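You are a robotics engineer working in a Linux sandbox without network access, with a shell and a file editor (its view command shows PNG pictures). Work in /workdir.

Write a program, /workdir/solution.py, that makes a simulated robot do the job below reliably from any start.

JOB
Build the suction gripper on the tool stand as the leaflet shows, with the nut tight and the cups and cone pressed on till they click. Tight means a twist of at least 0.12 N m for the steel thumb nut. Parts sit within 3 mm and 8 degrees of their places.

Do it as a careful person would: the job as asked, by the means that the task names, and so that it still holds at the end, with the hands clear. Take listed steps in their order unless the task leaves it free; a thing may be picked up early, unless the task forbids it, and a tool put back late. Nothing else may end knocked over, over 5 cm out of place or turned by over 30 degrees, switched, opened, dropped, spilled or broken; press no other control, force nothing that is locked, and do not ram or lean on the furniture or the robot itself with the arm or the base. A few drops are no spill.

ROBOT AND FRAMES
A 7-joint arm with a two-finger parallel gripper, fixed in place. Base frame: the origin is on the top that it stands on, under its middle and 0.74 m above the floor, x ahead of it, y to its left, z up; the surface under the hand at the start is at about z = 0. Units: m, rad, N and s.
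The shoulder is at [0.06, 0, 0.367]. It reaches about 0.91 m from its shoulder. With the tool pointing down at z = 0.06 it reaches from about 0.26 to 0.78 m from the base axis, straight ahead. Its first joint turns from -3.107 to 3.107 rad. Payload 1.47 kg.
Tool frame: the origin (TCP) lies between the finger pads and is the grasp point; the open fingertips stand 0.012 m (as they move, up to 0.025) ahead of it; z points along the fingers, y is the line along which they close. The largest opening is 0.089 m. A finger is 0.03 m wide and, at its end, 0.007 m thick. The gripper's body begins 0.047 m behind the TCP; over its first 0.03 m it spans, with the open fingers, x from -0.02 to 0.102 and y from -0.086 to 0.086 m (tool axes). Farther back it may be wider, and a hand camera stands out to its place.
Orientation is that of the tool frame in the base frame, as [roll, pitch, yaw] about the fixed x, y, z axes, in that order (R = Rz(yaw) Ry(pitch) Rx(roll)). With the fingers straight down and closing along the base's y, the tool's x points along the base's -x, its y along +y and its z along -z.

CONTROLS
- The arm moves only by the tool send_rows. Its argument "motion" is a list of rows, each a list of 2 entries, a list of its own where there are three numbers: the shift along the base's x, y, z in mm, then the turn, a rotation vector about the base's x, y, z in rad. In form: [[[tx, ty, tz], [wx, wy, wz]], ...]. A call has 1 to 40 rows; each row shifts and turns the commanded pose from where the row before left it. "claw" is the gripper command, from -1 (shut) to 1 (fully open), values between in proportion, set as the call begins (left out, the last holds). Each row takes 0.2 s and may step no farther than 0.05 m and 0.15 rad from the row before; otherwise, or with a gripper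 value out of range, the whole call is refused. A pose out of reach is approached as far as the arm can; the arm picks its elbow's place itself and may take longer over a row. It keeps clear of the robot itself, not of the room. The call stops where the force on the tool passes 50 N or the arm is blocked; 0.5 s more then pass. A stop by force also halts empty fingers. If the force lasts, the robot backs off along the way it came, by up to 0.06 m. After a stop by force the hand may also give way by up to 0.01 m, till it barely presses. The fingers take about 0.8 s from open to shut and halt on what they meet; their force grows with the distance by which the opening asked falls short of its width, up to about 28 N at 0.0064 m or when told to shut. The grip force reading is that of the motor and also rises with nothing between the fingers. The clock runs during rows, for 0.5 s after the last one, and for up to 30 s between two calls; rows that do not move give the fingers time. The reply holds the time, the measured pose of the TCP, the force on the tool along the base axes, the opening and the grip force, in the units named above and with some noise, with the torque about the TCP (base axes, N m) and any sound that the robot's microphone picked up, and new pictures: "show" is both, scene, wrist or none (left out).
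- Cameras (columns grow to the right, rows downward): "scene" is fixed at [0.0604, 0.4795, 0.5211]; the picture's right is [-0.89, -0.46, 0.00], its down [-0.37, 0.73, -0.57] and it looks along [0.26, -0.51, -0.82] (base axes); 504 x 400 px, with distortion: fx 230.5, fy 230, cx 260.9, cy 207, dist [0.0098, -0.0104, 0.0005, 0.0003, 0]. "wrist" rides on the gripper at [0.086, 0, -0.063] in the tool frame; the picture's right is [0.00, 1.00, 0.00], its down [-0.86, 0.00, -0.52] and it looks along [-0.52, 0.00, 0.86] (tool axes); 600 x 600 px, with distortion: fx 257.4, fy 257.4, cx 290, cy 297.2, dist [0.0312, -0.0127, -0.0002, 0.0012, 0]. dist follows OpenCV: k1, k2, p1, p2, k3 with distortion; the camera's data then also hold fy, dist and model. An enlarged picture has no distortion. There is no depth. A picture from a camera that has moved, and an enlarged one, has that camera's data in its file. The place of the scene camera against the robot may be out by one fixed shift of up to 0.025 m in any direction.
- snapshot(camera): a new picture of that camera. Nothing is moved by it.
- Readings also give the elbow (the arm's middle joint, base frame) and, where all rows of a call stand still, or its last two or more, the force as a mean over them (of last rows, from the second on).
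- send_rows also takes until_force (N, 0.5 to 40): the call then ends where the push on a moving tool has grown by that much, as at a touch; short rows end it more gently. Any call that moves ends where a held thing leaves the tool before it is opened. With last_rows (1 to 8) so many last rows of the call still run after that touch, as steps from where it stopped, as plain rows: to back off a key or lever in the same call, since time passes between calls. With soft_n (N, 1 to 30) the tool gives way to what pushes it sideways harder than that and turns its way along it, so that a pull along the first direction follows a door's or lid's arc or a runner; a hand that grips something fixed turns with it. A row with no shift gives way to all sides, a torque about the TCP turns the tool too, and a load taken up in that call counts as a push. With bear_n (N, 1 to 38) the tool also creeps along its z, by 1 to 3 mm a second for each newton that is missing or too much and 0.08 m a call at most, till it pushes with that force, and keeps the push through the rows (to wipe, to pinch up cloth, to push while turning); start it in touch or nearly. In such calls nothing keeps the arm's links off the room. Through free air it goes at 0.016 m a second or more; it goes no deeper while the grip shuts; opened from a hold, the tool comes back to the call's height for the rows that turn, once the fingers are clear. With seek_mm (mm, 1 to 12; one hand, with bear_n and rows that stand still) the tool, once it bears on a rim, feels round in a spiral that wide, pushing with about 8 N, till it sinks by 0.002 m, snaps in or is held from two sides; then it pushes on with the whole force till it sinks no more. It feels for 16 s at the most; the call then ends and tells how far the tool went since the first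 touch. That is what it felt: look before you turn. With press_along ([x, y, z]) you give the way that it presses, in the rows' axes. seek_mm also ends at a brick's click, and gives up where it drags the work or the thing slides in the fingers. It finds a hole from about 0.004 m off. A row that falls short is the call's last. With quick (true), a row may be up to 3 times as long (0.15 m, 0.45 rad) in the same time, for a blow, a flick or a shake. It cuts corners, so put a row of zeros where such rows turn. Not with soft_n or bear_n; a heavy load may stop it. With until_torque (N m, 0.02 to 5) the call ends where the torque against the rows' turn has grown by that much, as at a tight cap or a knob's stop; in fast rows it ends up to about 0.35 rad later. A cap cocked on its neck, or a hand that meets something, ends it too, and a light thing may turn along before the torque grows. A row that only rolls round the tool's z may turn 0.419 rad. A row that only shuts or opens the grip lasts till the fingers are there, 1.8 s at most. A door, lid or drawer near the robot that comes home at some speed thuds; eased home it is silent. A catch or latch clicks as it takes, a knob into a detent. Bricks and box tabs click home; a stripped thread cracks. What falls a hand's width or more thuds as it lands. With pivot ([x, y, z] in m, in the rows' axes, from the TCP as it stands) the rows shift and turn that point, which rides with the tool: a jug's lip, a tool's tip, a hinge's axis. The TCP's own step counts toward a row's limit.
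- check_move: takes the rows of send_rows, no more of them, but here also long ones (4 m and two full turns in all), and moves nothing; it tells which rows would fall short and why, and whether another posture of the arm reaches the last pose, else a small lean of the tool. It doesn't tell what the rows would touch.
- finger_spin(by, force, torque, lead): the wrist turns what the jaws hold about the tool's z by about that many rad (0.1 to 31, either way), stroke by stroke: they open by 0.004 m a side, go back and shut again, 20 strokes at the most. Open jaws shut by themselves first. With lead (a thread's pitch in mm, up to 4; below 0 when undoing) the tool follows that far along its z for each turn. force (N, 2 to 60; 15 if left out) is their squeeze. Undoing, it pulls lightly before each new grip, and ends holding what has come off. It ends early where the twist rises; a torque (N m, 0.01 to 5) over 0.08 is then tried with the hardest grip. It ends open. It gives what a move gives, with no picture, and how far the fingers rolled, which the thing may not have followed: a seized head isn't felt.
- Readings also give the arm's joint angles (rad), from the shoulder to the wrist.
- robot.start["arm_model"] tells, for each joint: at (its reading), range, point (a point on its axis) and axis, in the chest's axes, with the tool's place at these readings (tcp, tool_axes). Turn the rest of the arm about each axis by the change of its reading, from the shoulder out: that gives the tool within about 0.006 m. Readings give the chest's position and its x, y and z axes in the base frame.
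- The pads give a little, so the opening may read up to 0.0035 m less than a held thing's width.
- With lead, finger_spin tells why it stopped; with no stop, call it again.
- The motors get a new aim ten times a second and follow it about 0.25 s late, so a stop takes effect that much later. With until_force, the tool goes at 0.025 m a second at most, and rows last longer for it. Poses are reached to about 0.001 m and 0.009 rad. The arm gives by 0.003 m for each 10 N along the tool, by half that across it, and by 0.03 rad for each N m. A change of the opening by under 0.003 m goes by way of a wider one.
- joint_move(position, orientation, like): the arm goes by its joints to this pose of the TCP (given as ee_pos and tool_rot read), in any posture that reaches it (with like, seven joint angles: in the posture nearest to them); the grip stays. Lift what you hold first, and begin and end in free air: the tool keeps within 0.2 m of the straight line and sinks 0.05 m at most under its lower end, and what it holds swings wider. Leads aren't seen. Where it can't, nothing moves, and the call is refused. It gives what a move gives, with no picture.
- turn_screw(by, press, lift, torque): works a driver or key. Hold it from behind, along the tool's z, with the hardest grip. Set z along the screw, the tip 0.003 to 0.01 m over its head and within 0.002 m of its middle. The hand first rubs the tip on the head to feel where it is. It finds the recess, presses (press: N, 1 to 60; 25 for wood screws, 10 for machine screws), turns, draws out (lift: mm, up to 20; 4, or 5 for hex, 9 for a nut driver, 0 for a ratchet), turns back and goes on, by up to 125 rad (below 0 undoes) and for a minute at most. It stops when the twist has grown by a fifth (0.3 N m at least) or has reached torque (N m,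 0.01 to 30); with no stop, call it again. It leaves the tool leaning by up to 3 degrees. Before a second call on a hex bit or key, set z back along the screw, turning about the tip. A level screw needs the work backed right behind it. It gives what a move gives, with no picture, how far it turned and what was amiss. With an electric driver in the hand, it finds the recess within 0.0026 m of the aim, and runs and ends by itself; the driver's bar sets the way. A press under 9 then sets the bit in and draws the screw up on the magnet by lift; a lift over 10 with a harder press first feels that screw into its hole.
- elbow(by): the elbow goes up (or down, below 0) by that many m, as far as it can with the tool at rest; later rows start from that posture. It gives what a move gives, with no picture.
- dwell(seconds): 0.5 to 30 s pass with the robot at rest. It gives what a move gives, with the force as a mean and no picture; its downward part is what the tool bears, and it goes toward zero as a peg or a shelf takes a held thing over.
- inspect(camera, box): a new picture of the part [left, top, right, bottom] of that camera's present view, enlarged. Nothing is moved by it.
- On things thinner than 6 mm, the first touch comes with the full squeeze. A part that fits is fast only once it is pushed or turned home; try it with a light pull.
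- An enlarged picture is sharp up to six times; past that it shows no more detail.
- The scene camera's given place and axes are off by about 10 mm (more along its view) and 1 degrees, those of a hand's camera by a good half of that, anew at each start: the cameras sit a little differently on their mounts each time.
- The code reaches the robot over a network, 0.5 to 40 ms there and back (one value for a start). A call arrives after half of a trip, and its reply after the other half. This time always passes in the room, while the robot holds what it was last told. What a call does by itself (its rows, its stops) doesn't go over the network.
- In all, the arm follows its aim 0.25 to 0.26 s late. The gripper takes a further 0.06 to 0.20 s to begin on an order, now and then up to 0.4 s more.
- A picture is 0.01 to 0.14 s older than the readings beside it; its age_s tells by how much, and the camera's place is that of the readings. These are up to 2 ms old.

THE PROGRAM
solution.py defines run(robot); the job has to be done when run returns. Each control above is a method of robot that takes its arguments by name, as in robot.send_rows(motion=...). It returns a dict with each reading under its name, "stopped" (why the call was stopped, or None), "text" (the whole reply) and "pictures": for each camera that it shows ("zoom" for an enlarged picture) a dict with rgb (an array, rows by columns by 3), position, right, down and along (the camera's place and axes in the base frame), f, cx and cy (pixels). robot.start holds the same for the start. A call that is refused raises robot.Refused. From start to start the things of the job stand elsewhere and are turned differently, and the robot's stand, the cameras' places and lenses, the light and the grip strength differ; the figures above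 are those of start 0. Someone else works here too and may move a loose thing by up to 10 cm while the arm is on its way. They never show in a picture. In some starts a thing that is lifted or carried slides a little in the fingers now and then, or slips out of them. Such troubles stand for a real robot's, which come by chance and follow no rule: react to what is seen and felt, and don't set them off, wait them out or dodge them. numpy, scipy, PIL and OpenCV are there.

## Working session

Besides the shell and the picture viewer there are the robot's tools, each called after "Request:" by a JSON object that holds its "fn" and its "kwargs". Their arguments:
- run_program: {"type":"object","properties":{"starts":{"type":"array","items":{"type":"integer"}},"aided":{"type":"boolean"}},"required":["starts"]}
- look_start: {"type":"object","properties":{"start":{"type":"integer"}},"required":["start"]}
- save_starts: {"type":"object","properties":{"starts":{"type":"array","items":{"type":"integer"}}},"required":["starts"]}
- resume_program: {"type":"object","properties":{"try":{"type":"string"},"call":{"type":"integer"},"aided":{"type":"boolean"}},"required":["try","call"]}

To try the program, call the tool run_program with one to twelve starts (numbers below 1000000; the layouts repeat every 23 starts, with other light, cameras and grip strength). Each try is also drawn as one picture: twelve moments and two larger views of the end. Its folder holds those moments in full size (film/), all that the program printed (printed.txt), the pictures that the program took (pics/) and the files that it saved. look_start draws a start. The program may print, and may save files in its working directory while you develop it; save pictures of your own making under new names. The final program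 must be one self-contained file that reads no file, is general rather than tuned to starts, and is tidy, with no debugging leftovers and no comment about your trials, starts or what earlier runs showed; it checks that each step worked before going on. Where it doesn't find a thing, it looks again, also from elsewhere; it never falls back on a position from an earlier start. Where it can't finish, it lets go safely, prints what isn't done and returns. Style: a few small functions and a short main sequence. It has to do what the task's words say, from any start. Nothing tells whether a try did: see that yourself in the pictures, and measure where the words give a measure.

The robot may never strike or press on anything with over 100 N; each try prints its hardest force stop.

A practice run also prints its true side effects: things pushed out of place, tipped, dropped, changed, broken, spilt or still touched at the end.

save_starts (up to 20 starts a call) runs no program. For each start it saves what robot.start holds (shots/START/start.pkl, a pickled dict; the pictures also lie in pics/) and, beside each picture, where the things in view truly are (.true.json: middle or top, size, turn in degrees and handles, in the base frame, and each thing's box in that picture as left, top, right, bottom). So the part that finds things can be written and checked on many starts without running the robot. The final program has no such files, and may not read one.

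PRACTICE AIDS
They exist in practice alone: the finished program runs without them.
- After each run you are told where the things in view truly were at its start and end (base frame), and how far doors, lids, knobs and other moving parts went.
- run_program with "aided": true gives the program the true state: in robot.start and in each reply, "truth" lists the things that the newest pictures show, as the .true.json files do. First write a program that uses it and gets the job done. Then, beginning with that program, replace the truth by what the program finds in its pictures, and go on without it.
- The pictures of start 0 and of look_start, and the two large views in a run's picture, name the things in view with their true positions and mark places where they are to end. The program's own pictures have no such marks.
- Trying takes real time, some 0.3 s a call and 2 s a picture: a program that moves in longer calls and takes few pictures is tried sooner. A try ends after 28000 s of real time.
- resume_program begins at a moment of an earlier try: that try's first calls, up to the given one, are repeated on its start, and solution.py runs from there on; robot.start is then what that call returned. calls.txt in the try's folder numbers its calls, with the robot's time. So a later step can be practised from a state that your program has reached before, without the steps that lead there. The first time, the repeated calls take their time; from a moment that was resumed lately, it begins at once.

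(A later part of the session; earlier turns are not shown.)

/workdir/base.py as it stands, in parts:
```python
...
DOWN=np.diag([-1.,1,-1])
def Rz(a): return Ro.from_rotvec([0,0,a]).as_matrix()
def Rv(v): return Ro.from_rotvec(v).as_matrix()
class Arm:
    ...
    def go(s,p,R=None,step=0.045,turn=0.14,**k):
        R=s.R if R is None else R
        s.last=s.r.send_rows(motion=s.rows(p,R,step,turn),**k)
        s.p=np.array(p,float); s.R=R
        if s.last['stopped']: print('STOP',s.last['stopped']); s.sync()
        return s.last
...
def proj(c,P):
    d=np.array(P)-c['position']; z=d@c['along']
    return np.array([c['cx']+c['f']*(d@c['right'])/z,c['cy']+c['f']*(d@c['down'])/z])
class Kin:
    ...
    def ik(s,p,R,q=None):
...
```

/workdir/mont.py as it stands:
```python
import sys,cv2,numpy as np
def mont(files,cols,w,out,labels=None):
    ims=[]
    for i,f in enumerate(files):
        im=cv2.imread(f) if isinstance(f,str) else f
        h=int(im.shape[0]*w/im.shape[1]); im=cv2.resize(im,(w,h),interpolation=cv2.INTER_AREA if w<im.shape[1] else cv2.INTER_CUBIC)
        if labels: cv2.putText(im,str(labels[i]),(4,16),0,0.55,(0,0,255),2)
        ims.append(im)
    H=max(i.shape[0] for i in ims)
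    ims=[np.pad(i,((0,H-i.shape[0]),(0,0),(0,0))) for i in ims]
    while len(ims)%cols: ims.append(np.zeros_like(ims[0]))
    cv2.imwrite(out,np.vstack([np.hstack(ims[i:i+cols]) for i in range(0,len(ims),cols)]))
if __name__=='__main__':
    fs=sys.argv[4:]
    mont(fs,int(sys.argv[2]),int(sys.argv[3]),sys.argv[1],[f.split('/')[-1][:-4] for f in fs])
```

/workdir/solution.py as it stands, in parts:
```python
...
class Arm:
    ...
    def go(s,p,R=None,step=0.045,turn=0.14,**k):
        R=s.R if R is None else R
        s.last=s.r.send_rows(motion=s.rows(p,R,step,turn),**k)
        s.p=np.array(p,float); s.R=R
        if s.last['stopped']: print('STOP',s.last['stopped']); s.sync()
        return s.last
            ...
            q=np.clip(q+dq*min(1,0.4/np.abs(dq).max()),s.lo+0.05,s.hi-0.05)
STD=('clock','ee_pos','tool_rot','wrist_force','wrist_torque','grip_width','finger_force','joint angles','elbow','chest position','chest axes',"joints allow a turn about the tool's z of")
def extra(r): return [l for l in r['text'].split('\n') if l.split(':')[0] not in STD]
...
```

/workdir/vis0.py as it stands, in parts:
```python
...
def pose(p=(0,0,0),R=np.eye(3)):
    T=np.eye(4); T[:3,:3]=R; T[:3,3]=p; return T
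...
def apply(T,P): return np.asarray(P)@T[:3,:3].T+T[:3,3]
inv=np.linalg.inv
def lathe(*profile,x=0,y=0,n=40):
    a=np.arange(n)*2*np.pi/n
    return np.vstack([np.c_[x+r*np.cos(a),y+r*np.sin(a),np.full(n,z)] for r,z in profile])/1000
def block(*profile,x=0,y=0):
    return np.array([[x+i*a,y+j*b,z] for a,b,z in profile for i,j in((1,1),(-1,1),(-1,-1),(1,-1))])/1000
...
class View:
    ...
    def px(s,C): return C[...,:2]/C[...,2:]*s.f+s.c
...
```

Request:
{"fn": "run_program", "kwargs": {"starts": [11,14,1,5], "aided": true}}

```text
start 11: the program crashed; ended at 11 s after 14 calls; force stops 0; side effects: none; picture: runs/008_start11/film.png
truly, at the start (base frame, m): wrist adapter middle [0.455, 0.423, 0.036], turned -161.0 degrees; gripper cross middle [0.476, 0.219, 0.025], turned 160.0 degrees; vacuum manifold middle [0.712, 0.443, 0.007], turned 92.0 degrees; filter sleeve middle [0.203, 0.325, 0.013], turned -55.0 degrees; air bridge middle [0.057, 0.446, 0.014], turned 13.0 degrees; filter sleeve middle [-0.12, 0.3, 0.013], turned -144.0 degrees; air bridge middle [0.001, 0.452, 0.014], turned 120.0 degrees; filter sleeve middle [-0.174, 0.23, 0.013], turned 7.0 degrees; air bridge middle [0.146, 0.13, 0.014], turned -117.0 degrees; filter sleeve middle [0.144, 0.321, 0.013], turned -36.0 degrees; air bridge middle [-0.104, 0.361, 0.014], turned 127.0 degrees; steel thumb nut middle [0.554, 0.383, 0.007], turned 51.0 degrees; centring cone middle [0.76, 0.34, 0.014], turned -165.0 degrees; suction cup middle [0.236, 0.226, 0.025], turned 12.0 degrees; suction cup middle [0.24, 0.422, 0.015], turned 40.0 degrees; suction cup middle [0.176, 0.401, 0.015], turned -111.0 degrees
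truly, at the end (base frame, m): wrist adapter middle [0.455, 0.423, 0.036], turned -161.0 degrees; gripper cross middle [0.476, 0.219, 0.025], turned 160.0 degrees; vacuum manifold middle [0.712, 0.443, 0.007], turned 92.0 degrees; filter sleeve middle [0.203, 0.325, 0.013], turned -55.0 degrees; air bridge middle [0.057, 0.446, 0.014], turned 13.0 degrees; filter sleeve middle [-0.12, 0.3, 0.013], turned -144.0 degrees; air bridge middle [0.001, 0.452, 0.014], turned 120.0 degrees; filter sleeve middle [-0.174, 0.23, 0.013], turned 7.0 degrees; air bridge middle [0.146, 0.13, 0.014], turned -117.0 degrees; filter sleeve middle [0.144, 0.321, 0.013], turned -36.0 degrees; air bridge middle [-0.104, 0.361, 0.014], turned 127.0 degrees; steel thumb nut middle [0.554, 0.383, 0.007], turned 51.0 degrees; centring cone middle [0.76, 0.34, 0.014], turned -165.0 degrees; suction cup middle [0.236, 0.226, 0.025], turned 12.0 degrees; suction cup middle [0.24, 0.422, 0.015], turned 40.0 degrees; suction cup middle [0.176, 0.401, 0.015], turned -111.0 degrees
Traceback (most recent call last):
  File "solution.py", line 72, in run
    r=high(t); out.append(r)
  File "solution.py", line 66, in high
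    R=Rz(az)@Rv([0,-tilt,0])@Rz(np.pi)@DOWN; jm([0.06+r*np.cos(az),r*np.sin(az),z],R); return a.go(a.p,show='wrist')
                                             ~~^^^^^^^^^^^^^^^^^^^^^^^^^^^^^^^^^^^^^^
  File "solution.py", line 64, in jm
    q=K.ik(p,R); a.jm(p,R,like=list(q)); a.p=np.array(p,float);a.R=R
                 ~~~~^^^^^^^^^^^^^^^^^^
  File "solution.py", line 23, in jm
    s.last=s.r.joint_move(position=list(map(float,p)),orientation=list(Ro.from_matrix(R).as_euler('xyz')),**k); s.sync(); return s.last
           ~~~~~~~~~~~~~~^^^^^^^^^^^^^^^^^^^^^^^^^^^^^^^^^^^^^^^^^^^^^^^^^^^^^^^^^^^^^^^^^^^^^^^^^^^^^^^^^^^^^
Refused: it found no way there; nothing moved

start 14: the program ran to its end; ended at 15 s after 18 calls; force stops 0; side effects: none; picture: runs/008_start14/film.png
truly, at the start (base frame, m): wrist adapter middle [0.352, -0.606, 0.036], turned 78.0 degrees; gripper cross middle [0.187, -0.704, 0.025], turned -74.0 degrees; vacuum manifold middle [0.119, -0.471, 0.007], turned 128.0 degrees; filter sleeve middle [0.299, -0.011, 0.013], turned -166.0 degrees; air bridge middle [0.407, -0.31, 0.014], turned -12.0 degrees; filter sleeve middle [0.24, -0.534, 0.013], turned -42.0 degrees; air bridge middle [0.44, -0.419, 0.014], turned 12.0 degrees; filter sleeve middle [0.354, -0.303, 0.013], turned -59.0 degrees; air bridge middle [0.304, -0.214, 0.014], turned 94.0 degrees; filter sleeve middle [0.417, -0.116, 0.013], turned 95.0 degrees; air bridge middle [0.448, -0.179, 0.014], turned -29.0 degrees; steel thumb nut middle [0.442, -0.683, 0.007], turned 153.0 degrees; centring cone middle [0.37, -0.736, 0.014], turned 4.0 degrees; suction cup middle [0.131, -0.314, 0.015], turned -166.0 degrees; suction cup middle [0.163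, -0.014, 0.015], turned 155.0 degrees; suction cup middle [0.343, -0.011, 0.015], turned 157.0 degrees
truly, at the end (base frame, m): wrist adapter middle [0.352, -0.606, 0.036], turned 78.0 degrees; gripper cross middle [0.187, -0.704, 0.025], turned -74.0 degrees; vacuum manifold middle [0.119, -0.471, 0.007], turned 128.0 degrees; filter sleeve middle [0.299, -0.011, 0.013], turned -166.0 degrees; air bridge middle [0.407, -0.31, 0.014], turned -12.0 degrees; filter sleeve middle [0.24, -0.534, 0.013], turned -42.0 degrees; air bridge middle [0.44, -0.419, 0.014], turned 12.0 degrees; filter sleeve middle [0.354, -0.303, 0.013], turned -59.0 degrees; air bridge middle [0.304, -0.214, 0.014], turned 94.0 degrees; filter sleeve middle [0.417, -0.116, 0.013], turned 95.0 degrees; air bridge middle [0.448, -0.179, 0.014], turned -29.0 degrees; steel thumb nut middle [0.442, -0.683, 0.007], turned 153.0 degrees; centring cone middle [0.37, -0.736, 0.014], turned 4.0 degrees; suction cup middle [0.131, -0.314, 0.015], turned -166.0 degrees; suction cup middle [0.163, -0.014, 0.015], turned 155.0 degrees; suction cup middle [0.343, -0.011, 0.015], turned 157.0 degrees

start 1: the program ran to its end; ended at 15 s after 18 calls; force stops 0; side effects: none; picture: runs/008_start1/film.png
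truly, at the start (base frame, m): wrist adapter middle [0.382, -0.302, 0.036], turned 163.0 degrees; gripper cross middle [0.198, -0.534, 0.025], turned 47.0 degrees; vacuum manifold middle [0.421, -0.472, 0.007], turned 67.0 degrees; filter sleeve middle [0.117, -0.34, 0.013], turned -24.0 degrees; air bridge middle [0.327, -0.183, 0.014], turned 132.0 degrees; filter sleeve middle [0.366, -0.23, 0.013], turned 151.0 degrees; air bridge middle [0.437, -0.168, 0.014], turned 158.0 degrees; filter sleeve middle [0.358, -0.136, 0.013], turned 133.0 degrees; air bridge middle [0.301, 0.137, 0.014], turned 159.0 degrees; filter sleeve middle [0.22, -0.18, 0.008], turned -173.0 degrees; air bridge middle [0.427, -0.09, 0.014], turned 119.0 degrees; steel thumb nut middle [0.382, -0.581, 0.007], turned -56.0 degrees; centring cone middle [0.403, -0.689, 0.014], turned -105.0 degrees; suction cup middle [0.368, 0.147, 0.015], turned -119.0 degrees; suction cup middle [0.206, -0.156, 0.015], turned -87.0 degrees; suction cup middle [0.204, 0.078, 0.025], turned 40.0 degrees
truly, at the end (base frame, m): wrist adapter middle [0.382, -0.302, 0.036], turned 163.0 degrees; gripper cross middle [0.198, -0.534, 0.025], turned 47.0 degrees; vacuum manifold middle [0.421, -0.472, 0.007], turned 67.0 degrees; filter sleeve middle [0.117, -0.34, 0.013], turned -24.0 degrees; air bridge middle [0.327, -0.183, 0.014], turned 132.0 degrees; filter sleeve middle [0.366, -0.23, 0.013], turned 151.0 degrees; air bridge middle [0.437, -0.168, 0.014], turned 158.0 degrees; filter sleeve middle [0.358, -0.136, 0.013], turned 133.0 degrees; air bridge middle [0.301, 0.137, 0.014], turned 159.0 degrees; filter sleeve middle [0.22, -0.18, 0.008], turned -173.0 degrees; air bridge middle [0.427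, -0.09, 0.014], turned 119.0 degrees; steel thumb nut middle [0.382, -0.581, 0.007], turned -56.0 degrees; centring cone middle [0.403, -0.689, 0.014], turned -105.0 degrees; suction cup middle [0.368, 0.147, 0.015], turned -119.0 degrees; suction cup middle [0.206, -0.156, 0.015], turned -87.0 degrees; suction cup middle [0.204, 0.078, 0.025], turned 40.0 degrees

start 5: the program ran to its end; ended at 14 s after 18 calls; force stops 0; side effects: none; picture: runs/008_start5/film.png
truly, at the start (base frame, m): wrist adapter middle [0.482, -0.102, 0.036], turned 114.0 degrees; gripper cross middle [0.562, -0.256, 0.025], turned -36.0 degrees; vacuum manifold middle [0.402, -0.201, 0.007], turned 125.0 degrees; filter sleeve middle [0.21, -0.027, 0.013], turned -145.0 degrees; air bridge middle [0.213, 0.201, 0.014], turned 139.0 degrees; filter sleeve middle [0.325, 0.107, 0.013], turned 162.0 degrees; air bridge middle [0.065, 0.269, 0.014], turned 69.0 degrees; filter sleeve middle [0.3, -0.185, 0.013], turned 124.0 degrees; air bridge middle [0.437, 0.117, 0.014], turned 130.0 degrees; filter sleeve middle [0.29, 0.356, 0.013], turned -76.0 degrees; air bridge middle [0.419, 0.207, 0.014], turned -72.0 degrees; steel thumb nut middle [0.701, -0.319, 0.007], turned -77.0 degrees; centring cone middle [0.734, -0.277, 0.014], turned 24.0 degrees; suction cup middle [0.408, -0.085, 0.015], turned -32.0 degrees; suction cup middle [0.307, -0.119, 0.015], turned -91.0 degrees; suction cup middle [0.271, -0.08, 0.015], turned -149.0 degrees
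truly, at the end (base frame, m): wrist adapter middle [0.482, -0.102, 0.036], turned 114.0 degrees; gripper cross middle [0.562, -0.256, 0.025], turned -36.0 degrees; vacuum manifold middle [0.402, -0.201, 0.007], turned 125.0 degrees; filter sleeve middle [0.21, -0.027, 0.013], turned -145.0 degrees; air bridge middle [0.213, 0.201, 0.014], turned 139.0 degrees; filter sleeve middle [0.325, 0.107, 0.013], turned 162.0 degrees; air bridge middle [0.065, 0.269, 0.014], turned 69.0 degrees; filter sleeve middle [0.3, -0.185, 0.013], turned 124.0 degrees; air bridge middle [0.437, 0.117, 0.014], turned 130.0 degrees; filter sleeve middle [0.29, 0.356, 0.013], turned -76.0 degrees; air bridge middle [0.419, 0.207, 0.014], turned -72.0 degrees; steel thumb nut middle [0.701, -0.319, 0.007], turned -77.0 degrees; centring cone middle [0.734, -0.277, 0.014], turned 24.0 degrees; suction cup middle [0.408, -0.085, 0.015], turned -32.0 degrees; suction cup middle [0.307, -0.119, 0.015], turned -91.0 degrees; suction cup middle [0.271, -0.08, 0.015], turned -149.0 degrees
```

```bash
cd /workdir; ls runs; df -h . | tail -1; python3 - <<E
import numpy as np,pickle,glob
from mont import *
I=[]
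for s in (11,14):
    o=pickle.load(open(glob.glob(f'runs/*_start{s}/survey.pkl')[0],'rb'))
    I+=[np.ascontiguousarray(list(o[k]['pictures'].values())[0]['rgb'][...,::-1]) for k in (1,2,6,10)]
mont(I,4,480,'view/a.png')
E
```

```text
002_start1
004_start11
005_start3
006_start3
007_start3
008_start1
008_start11
008_start14
008_start5
/dev/vda        252G  1.7G   80G   3% /Traceback (most recent call last):
  File "<stdin>", line 5, in <module>
IndexError: list index out of range
```

View /workdir/view/a.png

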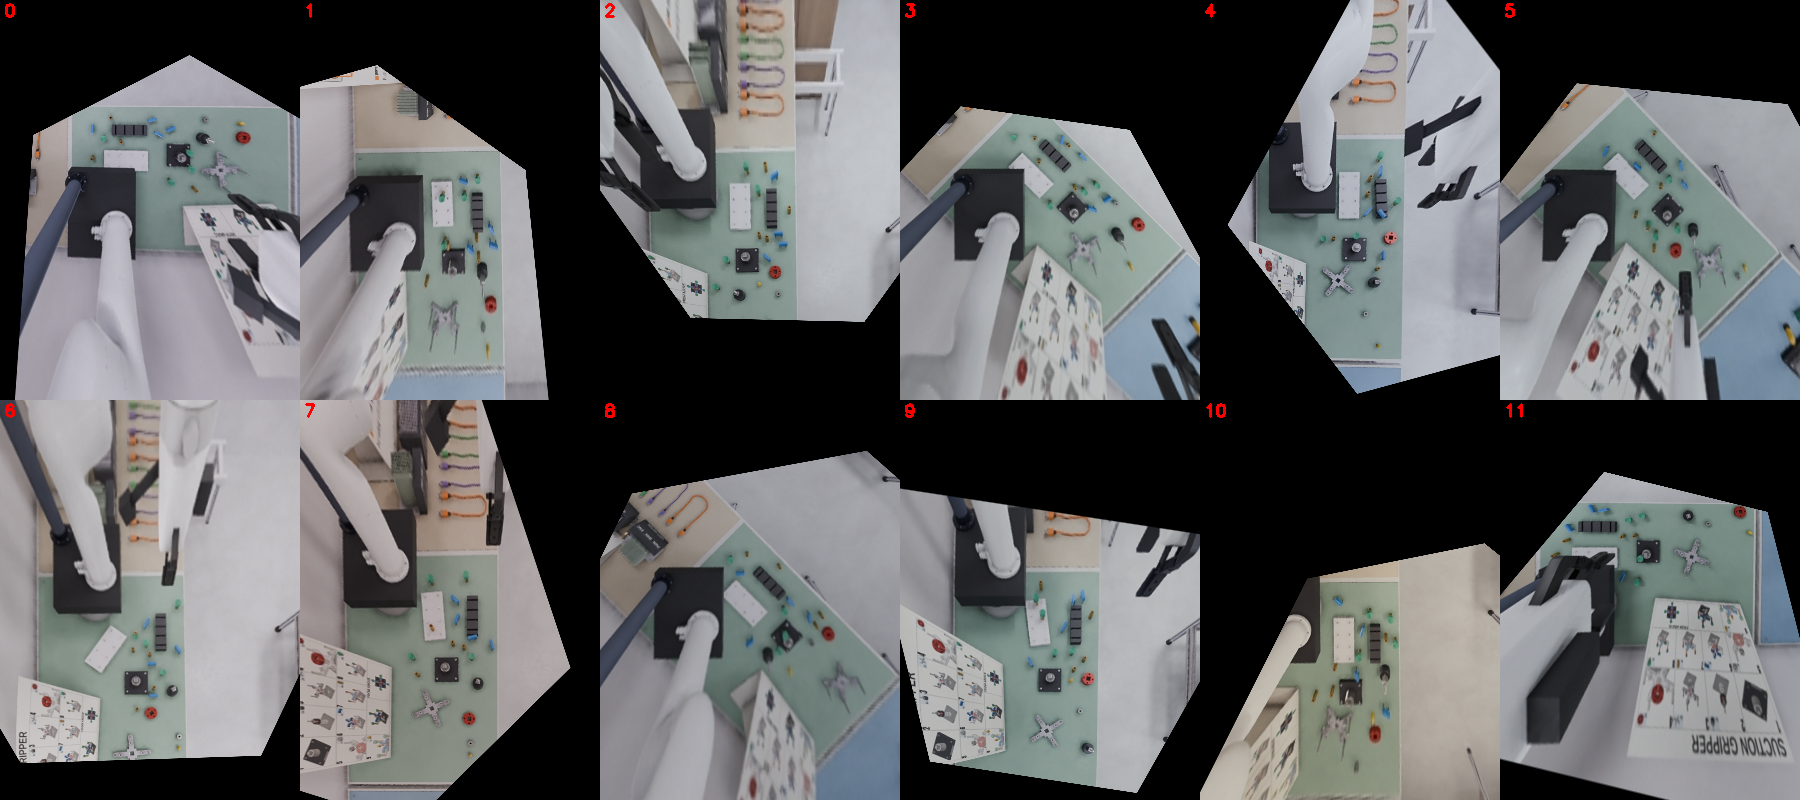

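```bash
cd /workdir; python3 mont.py view/a.png 4 480 runs/008_start11/pics/0{01,02,06}_wrist.png runs/008_start11/pics/009_zoom.png  runs/008_start14/pics/0{01,02,10}_wrist.png runs/008_start14/pics/013_zoom.png 2>&1 | tail -1; ls runs/008_start11/pics/*.png runs/008_start14/pics/*.png | xargs -n1 basename | tr '\n' ' '; ls runs/008_start11/film
```

```text
AttributeError: 'NoneType' object has no attribute 'shape'
000_scene.png 000_wrist.png 003_wrist.png 006_wrist.png 007_zoom.png 008_zoom.png 009_zoom.png 011_wrist.png 012_zoom.png 013_zoom.png 014_zoom.png 000_scene.png 000_wrist.png 003_wrist.png 006_wrist.png 007_zoom.png 008_zoom.png 009_zoom.png 011_wrist.png 013_zoom.png 014_zoom.png 015_zoom.png 017_wrist.png 018_zoom.png 019_zoom.png 020_zoom.png 00_0s.png
01_0s.png
02_0s.png
03_7s.png
04_7s.png
05_7s.png
06_7s.png
07_7s.png
08_7s.png
09_11s.png
10_11s.png
11_11s.png
```

```bash
cd /workdir; python3 mont.py view/a.png 4 480 runs/008_start11/pics/0{03,11}_wrist.png runs/008_start11/pics/014_zoom.png runs/008_start11/film/11_11s.png  runs/008_start14/pics/0{03,06,17}_wrist.png runs/008_start14/film/11*.png
```

```text
(no output)
```

View /workdir/view/a.png

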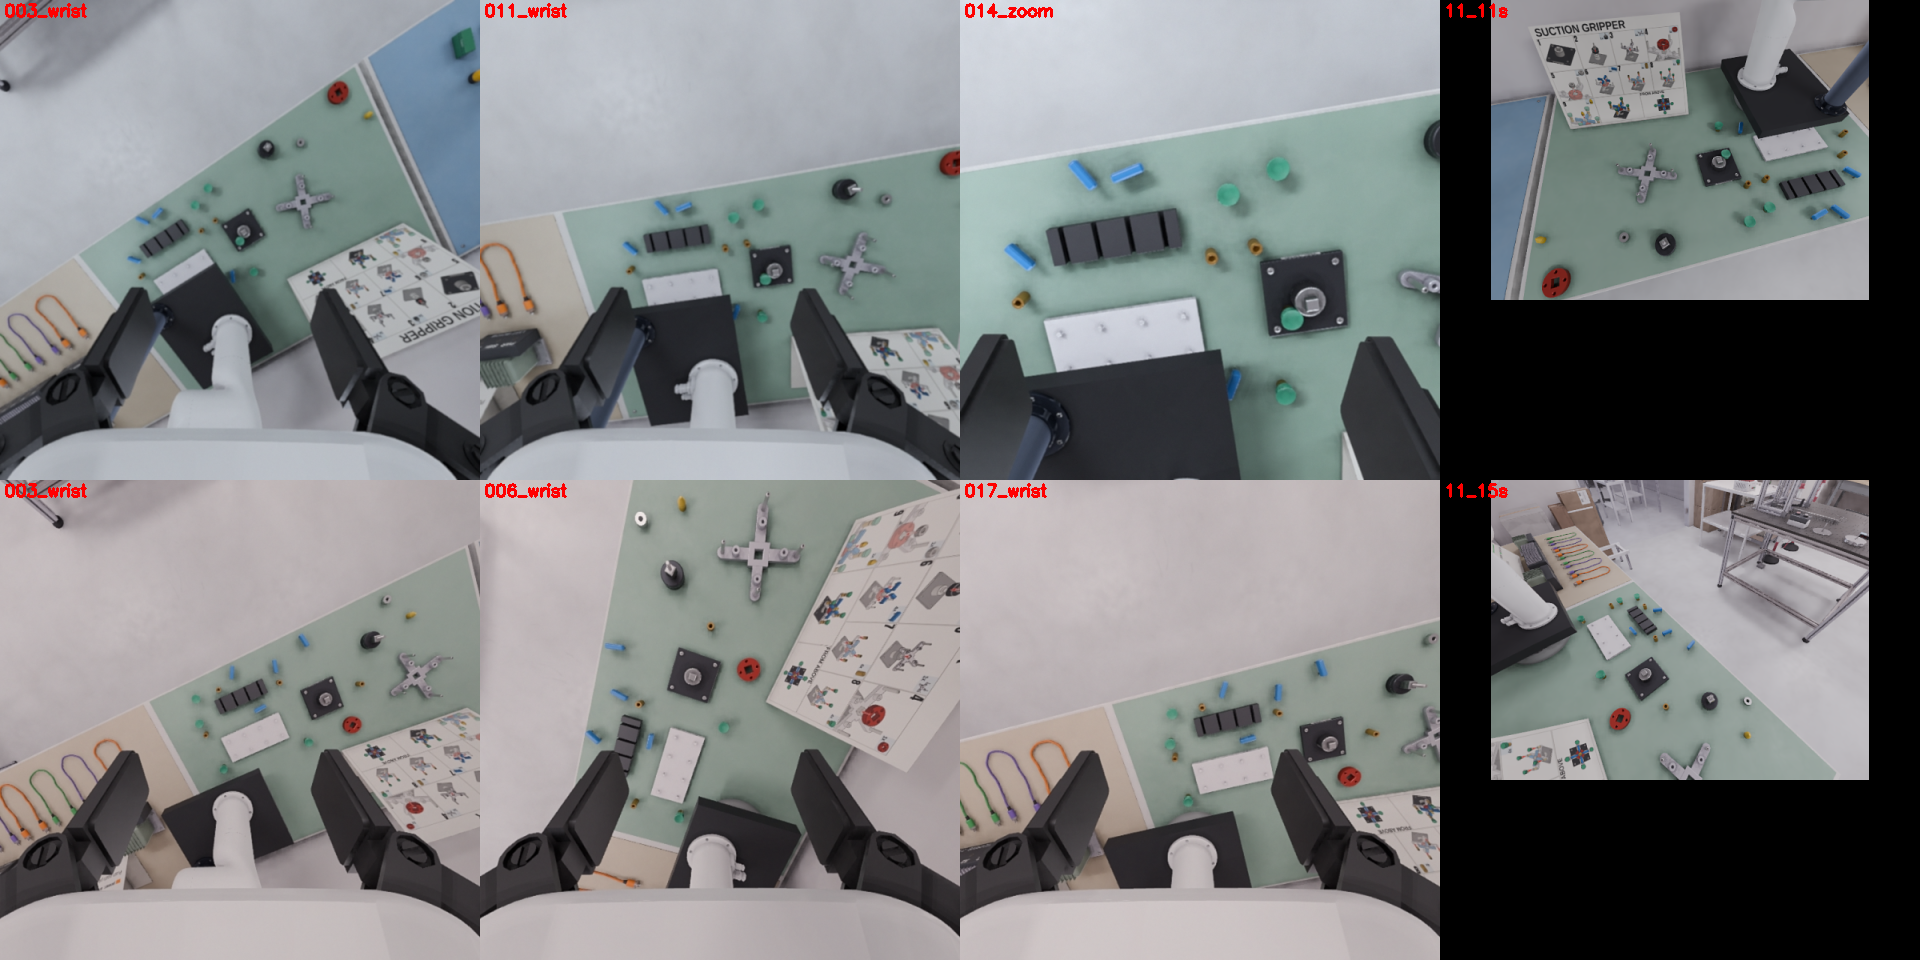

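```bash
cd /workdir; cat base.py > solution.py; cat >> solution.py <<'E'
def run(robot):
    a=Arm(robot); K=Kin(robot.start); out=[]
    sc=robot.start['pictures']['scene']
    def jm(p,R):
        q=K.ik(p,R); a.jm(p,R,**({} if q is None else dict(like=list(q)))); a.p=np.array(p,float);a.R=R
    p=np.array([0.42,-0.15,0.3]); d=p+[0,0,0.05]-sc['position']; d/=np.linalg.norm(d)
    z=np.array([0,0,-1.]); z-=d*(z@d); z/=np.linalg.norm(z); s=np.cross(z,d)
    for R,claws in ((np.c_[d,s,z],(1,0.3,-0.6)),(np.c_[s,-d,z],(-0.6,))):
        jm(p,R)
        for c in claws:
            a.go(p,claw=c); r=robot.dwell(seconds=1)
            u=proj(sc,p-z*0.08); out.append((r,robot.inspect(camera='scene',box=[int(u[0]-52),int(u[1]-42),int(u[0]+52),int(u[1]+42)])))
    for p,yaw,t in (([0.36,0.0,0.14],0,0.4),([0.36,0.2,0.14],0.4,0.4),([0.25,-0.3,0.2],-0.9,0.3),([0.35,-0.5,0.3],0,0.3),([0.3,-0.2,0.35],1,0.2)):
        jm([p[0],p[1],0.35],Rz(yaw)@Rv([0,t,0])@Rz(np.pi)@DOWN); a.go(p); r=a.go(p); out.append((r,robot.inspect(camera='wrist',box=[70,0,530,460])))
    pickle.dump(out,open('g.pkl','wb'))
E
```

```text
(no output)
```

Request:
{"fn": "run_program", "kwargs": {"starts": [24], "aided": true}}

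```text
start 24: the program ran to its end; ended at 36 s after 34 calls; force stops 0; side effects: none; picture: runs/009_start24/film.png
truly, at the start (base frame, m): wrist adapter middle [0.382, -0.302, 0.036], turned 163.0 degrees; gripper cross middle [0.198, -0.534, 0.025], turned 47.0 degrees; vacuum manifold middle [0.421, -0.472, 0.007], turned 67.0 degrees; filter sleeve middle [0.117, -0.34, 0.013], turned -24.0 degrees; air bridge middle [0.327, -0.183, 0.014], turned 132.0 degrees; filter sleeve middle [0.366, -0.23, 0.013], turned 151.0 degrees; air bridge middle [0.437, -0.168, 0.014], turned 158.0 degrees; filter sleeve middle [0.358, -0.136, 0.013], turned 133.0 degrees; air bridge middle [0.301, 0.137, 0.014], turned 159.0 degrees; air bridge middle [0.427, -0.09, 0.014], turned 119.0 degrees; suction cup middle [0.368, 0.147, 0.015], turned -119.0 degrees; suction cup middle [0.206, -0.156, 0.015], turned -87.0 degrees; suction cup middle [0.204, 0.078, 0.025], turned 40.0 degrees; suction cup middle [0.303, 0.069, 0.015], turned -143.0 degrees; slotted rest middle [0.365, -0.023, 0.009], turned 90.0 degrees; cup board middle [0.197, 0.02, 0.009], turned 91.0 degrees
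truly, at the end (base frame, m): wrist adapter middle [0.382, -0.302, 0.036], turned 163.0 degrees; gripper cross middle [0.198, -0.534, 0.025], turned 47.0 degrees; vacuum manifold middle [0.421, -0.472, 0.007], turned 67.0 degrees; filter sleeve middle [0.117, -0.34, 0.013], turned -24.0 degrees; air bridge middle [0.327, -0.183, 0.014], turned 132.0 degrees; filter sleeve middle [0.366, -0.23, 0.013], turned 151.0 degrees; air bridge middle [0.437, -0.168, 0.014], turned 158.0 degrees; filter sleeve middle [0.358, -0.136, 0.013], turned 133.0 degrees; air bridge middle [0.301, 0.137, 0.014], turned 159.0 degrees; filter sleeve middle [0.22, -0.18, 0.008], turned -173.0 degrees; air bridge middle [0.427, -0.09, 0.014], turned 119.0 degrees; steel thumb nut middle [0.382, -0.581, 0.007], turned -56.0 degrees; centring cone middle [0.403, -0.689, 0.014], turned -105.0 degrees; suction cup middle [0.368, 0.147, 0.015], turned -119.0 degrees; suction cup middle [0.206, -0.156, 0.015], turned -87.0 degrees; suction cup middle [0.204, 0.078, 0.025], turned 40.0 degrees
```

```bash
cd /workdir; cat > t2.py <<'E'
from vis0 import *
import pickle,glob
from mont import mont
o=pickle.load(open(sorted(glob.glob('runs/*_start24/g.pkl'))[-1],'rb'))
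I=[]
for k,(r,z) in enumerate(o[:4]):
    v=View(z['pictures']['zoom']); T=pose(r['ee_pos'],Ro.from_euler('xyz',r['tool_rot']).as_matrix())
    A,Z=np.meshgrid(np.arange(-120,120,.5),np.arange(-200,50,.5)); P=np.dstack([A*(k==3),A*(k<3),Z])/1000
    uv=v.px(apply(inv(v.T0)@T,P)).astype(np.float32); im=cv2.remap(v.rgb[...,::-1].copy(),uv[...,0],uv[...,1],cv2.INTER_CUBIC); im=(255*(im/255)**0.7).astype(np.uint8)
    im[::40,::2]=(0,0,255); im[::2,::40]=(0,0,255); im[400]=(0,255,0); im[:,240]=(0,255,0); I.append(im); print(r['grip_width'])
I+=[z['pictures']['zoom']['rgb'][::-1,::-1,::-1].copy() for r,z in (o[4],o[6],o[7],o[8])]
mont(I,4,480,'view/a.png')
E
python3 t2.py
```

```text
0.089
0.058
0.0181
0.0181
```

View /workdir/view/a.png

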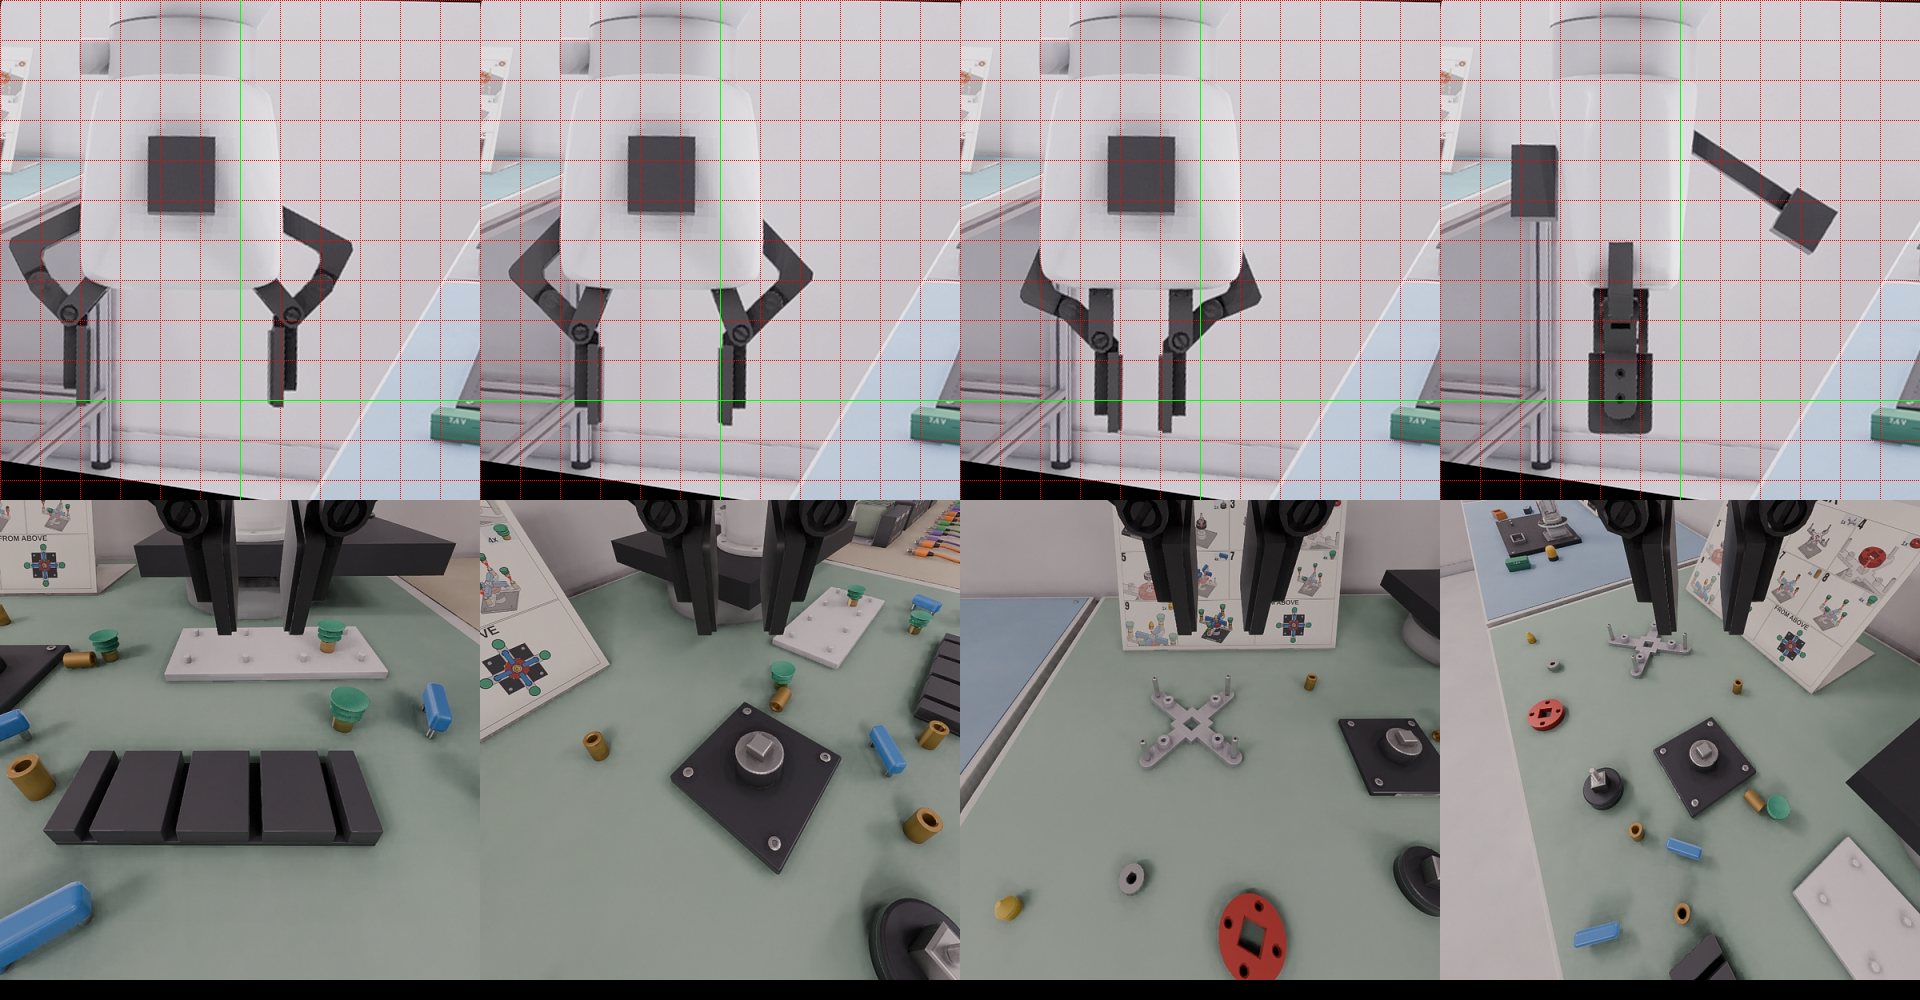

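```bash
cd /workdir; cat > t3.py <<'E'
from vis0 import *
import pickle,glob,json
np.set_printoptions(precision=3,suppress=True)
o=pickle.load(open(sorted(glob.glob('runs/*_start24/g.pkl'))[-1],'rb'))
def ray(k,u):
    v=View(o[k][1]['pictures']['zoom']); u=np.array([u[0]%480,u[1]-500]); d=v.T0[:3,:3]@np.r_[(599-u*1.25-v.c)/v.f,1]; return v.T0[:3,3],d/np.linalg.norm(d)
def tri(*R):
    A=sum(np.eye(3)-np.outer(d,d) for p,d in R); return np.linalg.solve(A,sum((np.eye(3)-np.outer(d,d))@p for p,d in R))
def hit(r,z,ax=2): return r[0]+r[1]*(z-r[0][ax])/r[1][ax]
c=tri(ray(4,(134,545)),ray(8,(1846,782))); print('top',c,'bottom',tri(ray(4,(141,576)),ray(6,(750,609))))
print(hit(ray(4,(455,543)),c[0],0),hit(ray(4,(444,574)),c[0],0),hit(ray(6,(612,537)),c[1],1))
A=hit(ray(7,(1123,651)),0);B=hit(ray(7,(1336,648)),0); print('leaflet',A,B,hit(ray(6,(609,666)),0),hit(ray(8,(1812,692)),0),hit(ray(8,(1874,654)),0),'side',hit(ray(7,(1113,500)),A[1],1),hit(ray(8,(1919,545)),B[1],1),hit(ray(6,(505,500)),B[1],1))
print('rest',[hit(ray(4,u),0.017) for u in ((44,831),(80,831),(91,831),(163,831),(176,831),(248,831),(261,831),(382,831))])
print('board',[hit(ray(4,u),0.018) for u in ((188,655),(247,655),(305,655),(363,654),(198,630))],hit(ray(4,(165,675)),0.01))
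from mont import mont
I=[]
for s in (0,3,11,7):
    p=pickle.load(open(f'shots/{s}/start.pkl','rb'))['pictures']['scene']; v=View(p); im=cv2.resize(p['rgb'][...,::-1],None,fx=2,fy=2)
    for P in (block((125,175,100),x=0,y=50),lathe((27,100),x=-75,y=175),lathe((27,400),x=-75,y=175),lathe((63,100),x=60)):
        cv2.polylines(im,[np.int32(v.px(apply(inv(v.T0),P))*2)],True,(0,0,255))
    I.append(im)
mont(I,2,800,'view/a.png')
p=pickle.load(open(f'shots/11/start.pkl','rb'))['pictures']['scene']; v=View(p)
r=lambda u:(v.T0[:3,3],v.T0[:3,:3]@np.r_[((np.array(u)-[1350,714])*504/450-v.c)/v.f,1])
A=hit(r((1444,866)),0);B=hit(r((1585,849)),0); print(A,B,hit(r((1394,744)),A[0],0),hit(r((1574,729)),B[0],0))
E
python3 t3.py
```

```text
top [ 0.157 -0.119  0.105] bottom [ 0.145 -0.125  0.069]
[0.157 0.213 0.108] [0.157 0.215 0.076] [-0.142 -0.119  0.101]
leaflet [ 0.021 -0.674  0.   ] [ 0.012 -0.244  0.   ] [ 0.017 -0.263  0.   ] [-0.002 -0.253 -0.   ] [-0.191 -0.251  0.   ] side [-0.117 -0.674  0.237] [-0.047 -0.244  0.26 ] [-0.147 -0.244  0.17 ]
rest [array([ 0.398, -0.104,  0.017]), array([ 0.397, -0.086,  0.017]), array([ 0.397, -0.08 ,  0.017]), array([ 0.397, -0.044,  0.017]), array([ 0.397, -0.037,  0.017]), array([ 0.397, -0.   ,  0.017]), array([0.397, 0.007, 0.017]), array([0.397, 0.069, 0.017])]
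board [array([ 0.233, -0.061,  0.018]), array([ 0.233, -0.002,  0.018]), array([0.233, 0.056, 0.018]), array([0.231, 0.115, 0.018]), array([ 0.18 , -0.059,  0.018])] [ 0.256 -0.079  0.01 ]
[ 0.697 -0.021  0.   ] [0.273 0.013 0.   ] [ 0.697 -0.203  0.247] [ 0.273 -0.102  0.276]
```

View /workdir/view/a.png

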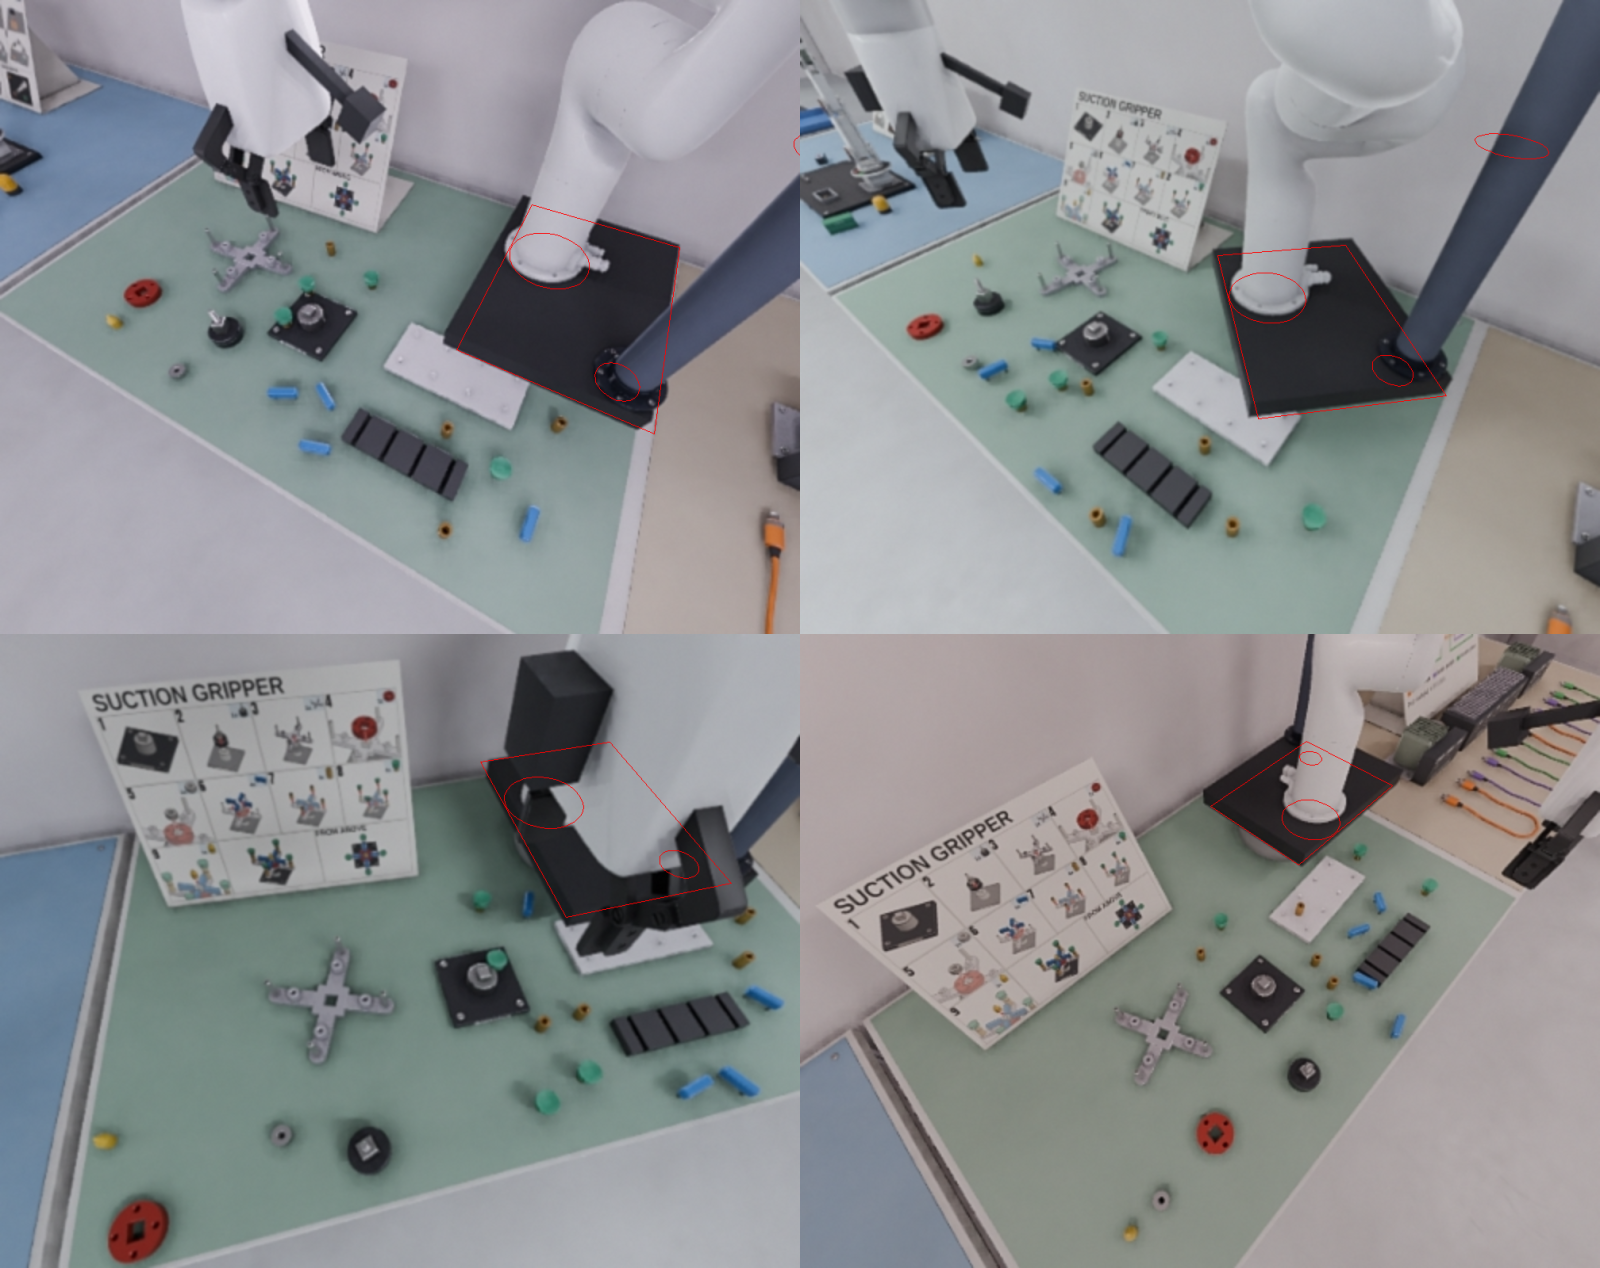

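```bash
cd /workdir; python3 -c "
import pickle,numpy as np
p,m,D=pickle.load(open('geo1.pkl','rb')); T=p['stand']; print(T[:3,3],np.degrees(np.arctan2(T[1,0],T[0,0])))"
cat > aid.py <<'E'
import numpy as np, cv2, pickle
from scipy.spatial.transform import Rotation as Ro
inv=np.linalg.inv
def rot(v): return cv2.Rodrigues(np.asarray(v,float))[0]
def pose(p=(0,0,0),R=np.eye(3)):
    T=np.eye(4); T[:3,:3]=R; T[:3,3]=p; return T
def apply(T,P): return np.asarray(P)@T[:3,:3].T+T[:3,3]
def up(T,z): return pose([0,0,z])@T
def tool(x,y,z,yaw): return pose([x,y,z],rot([0,0,yaw])@np.diag([1.,-1,-1]))
def tip(w): return 0.0252-0.055+np.sqrt(0.055**2-((w-0.018)/2)**2)
STD=('clock','ee_pos','tool_rot','wrist_force','wrist_torque','grip_width','finger_force','joint angles','elbow','chest position','chest axes',"joints allow a turn about the tool's z of")
def extra(r): return [l.replace('; the commanded pose now lies on the row\'s line, as far along as the tool got','') for l in r['text'].split('\n') if l.split(':')[0] not in STD]
Z=[[0,0,0],[0,0,0]]
LOG=open('log.txt','w')
def log(*a): print(*a,file=LOG,flush=True)
class Arm:
    def __init__(s,robot): s.r=robot; s.last=robot.start; s.cmd=s.T; s.pics=[]
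    @property
    def T(s): return pose(s.last['ee_pos'],Ro.from_euler('xyz',s.last['tool_rot']).as_matrix())
    def call(s,name,**k):
        s.last=getattr(s.r,name)(**k); s.cmd=s.T; return s.last
    def go(s,*path,step=0.04,rest=1,**k):
        rows=[]; A=s.cmd
        for B in path:
            d=B[:3,3]-A[:3,3]; w=Ro.from_matrix(B[:3,:3]@A[:3,:3].T).as_rotvec(); n=int(max(1,np.ceil(np.linalg.norm(d)/step),np.ceil(np.linalg.norm(w)/.14)))
            rows+=[[list(d*1000/n),list(w/n)]]*n; A=B
        rows+=[Z]*rest
        for i in range(0,len(rows),40):
            r=s.call('send_rows',motion=rows[i:i+40],**k)
            if r['stopped']: return r
        s.cmd=A; return r
    def grip(s,w): return s.go(claw=float(np.clip(w/0.0443-1,-1,1)),rest=3)
    def fine(s,T):
        for i in range(6):
            e=T[:3,3]-s.T[:3,3]
            if np.linalg.norm(e[:2])<0.0004: break
            s.go(pose(e*0.7)@s.cmd)
    def show(s,tag):
        r=s.last; log(tag,r['clock'],r['ee_pos'],r['wrist_force'],r['wrist_torque'],r['grip_width'],r['finger_force'],extra(r))
    def pic(s,tag,box=(200,270,380,450)):
        z=s.r.inspect(camera='wrist',box=list(box)); s.pics.append((tag,s.last,z)); return z
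def near(y,want,per): return want+(y-want+per/2)%per-per/2
S=np.array([0.3590,-0.0120]); SY=np.radians(45.2)
def pick(a,xy,yaw,w,h):
    G=tool(*xy,h+tip(w),yaw); a.go(up(a.cmd,0.19-a.cmd[2,3]),up(G,0.19-G[2,3]),up(G,0.04),claw=(w+0.014)/0.0443-1); a.go(G,step=0.01); a.fine(G); a.grip(0); a.show('grip'); g=a.T; a.go(up(G,0.19-G[2,3])); a.show('lift'); return g[2,3]
def put(a,n,xy,yaw,z,depth,f=10,release=True):
    G=tool(*xy,z,yaw); a.go(up(G,0.19-G[2,3]),up(G,depth+0.006)); a.fine(up(G,depth+0.006)); a.pic(n); a.show('hover')
    a.go(up(a.cmd,-depth-0.006-0.004-f*0.0003),step=0.003,until_force=f); a.show('in %.1f'%((a.T[2,3]-z)*1000))
    if a.T[2,3]-z>0.002:
        a.call('send_rows',motion=[Z]*2,bear_n=f,seek_mm=4); a.show('seek %.1f'%((a.T[2,3]-z)*1000))
    if release: rel(a,n)
def rel(a,n):
    a.grip(a.last['grip_width']+0.01); a.go(up(a.cmd,0.05)); z=a.pic(n+' after',(170,160,410,400))
    log([(t['name'],t['centre'],t['yaw'],t['tilt'],t['foot_top_z']) for t in z['truth'] if n in t['name'] and t['centre'][2]>0.04])
E
cat aid.py > solution.py; cat >> solution.py <<'E'
def run(robot):
    a=Arm(robot); q=np.pi/2; rad=np.radians
    T=tool(0.45,0,0.25,0); a.call('joint_move',position=list(T[:3,3]),orientation=[np.pi,0,0],like=[0,0,0,2,0,1,0])
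    z=pick(a,(0.5732,-0.1375),near(rad(162),0,q),0.05,0.006); put(a,'adapter',S,SY-q,z+0.034,0.011)
    z=pick(a,(0.4086,-0.2138),near(rad(36+45),0,q),0.062,0.002); put(a,'cross',S,SY-q/2,z+0.056,0.022)
    z=pick(a,(0.6753,-0.0925),near(rad(-79+45),0,q),0.056,0.002); put(a,'manifold',S,SY-q/2,z+0.066,0.012)
    z=pick(a,(0.567,0.0114),-0.9+q,0.024,0.005); put(a,'nut',S,SY-q/2,z+0.1,0.005,f=4,release=False) if 0 else None
    G=tool(*S,z+0.105,0); a.go(up(G,0.05),up(G,0.005)); a.fine(up(G,0.005)); a.pic('nut'); a.go(up(a.cmd,-0.03),step=0.002,until_force=4); a.show('nut foot %.1f'%((a.T[2,3]-z)*1000))
    for i in range(7):
        r=a.call('finger_spin',by=31,lead=1.25,torque=0.2); a.show('spin foot %.1f'%((a.T[2,3]-z)*1000)); p=a.pic('spin'); log([(t['name'],t['centre'],t['yaw'],t['tilt'],t['foot_top_z']) for t in p['truth'] if t['centre'][2]>0.04])
        if r['stopped']: break
    rel(a,'nut')
    pickle.dump(a.pics,open('pics.pkl','wb'))
E
```

```text
[ 0.35909524 -0.01151508  0.        ] -134.95148780004655
```

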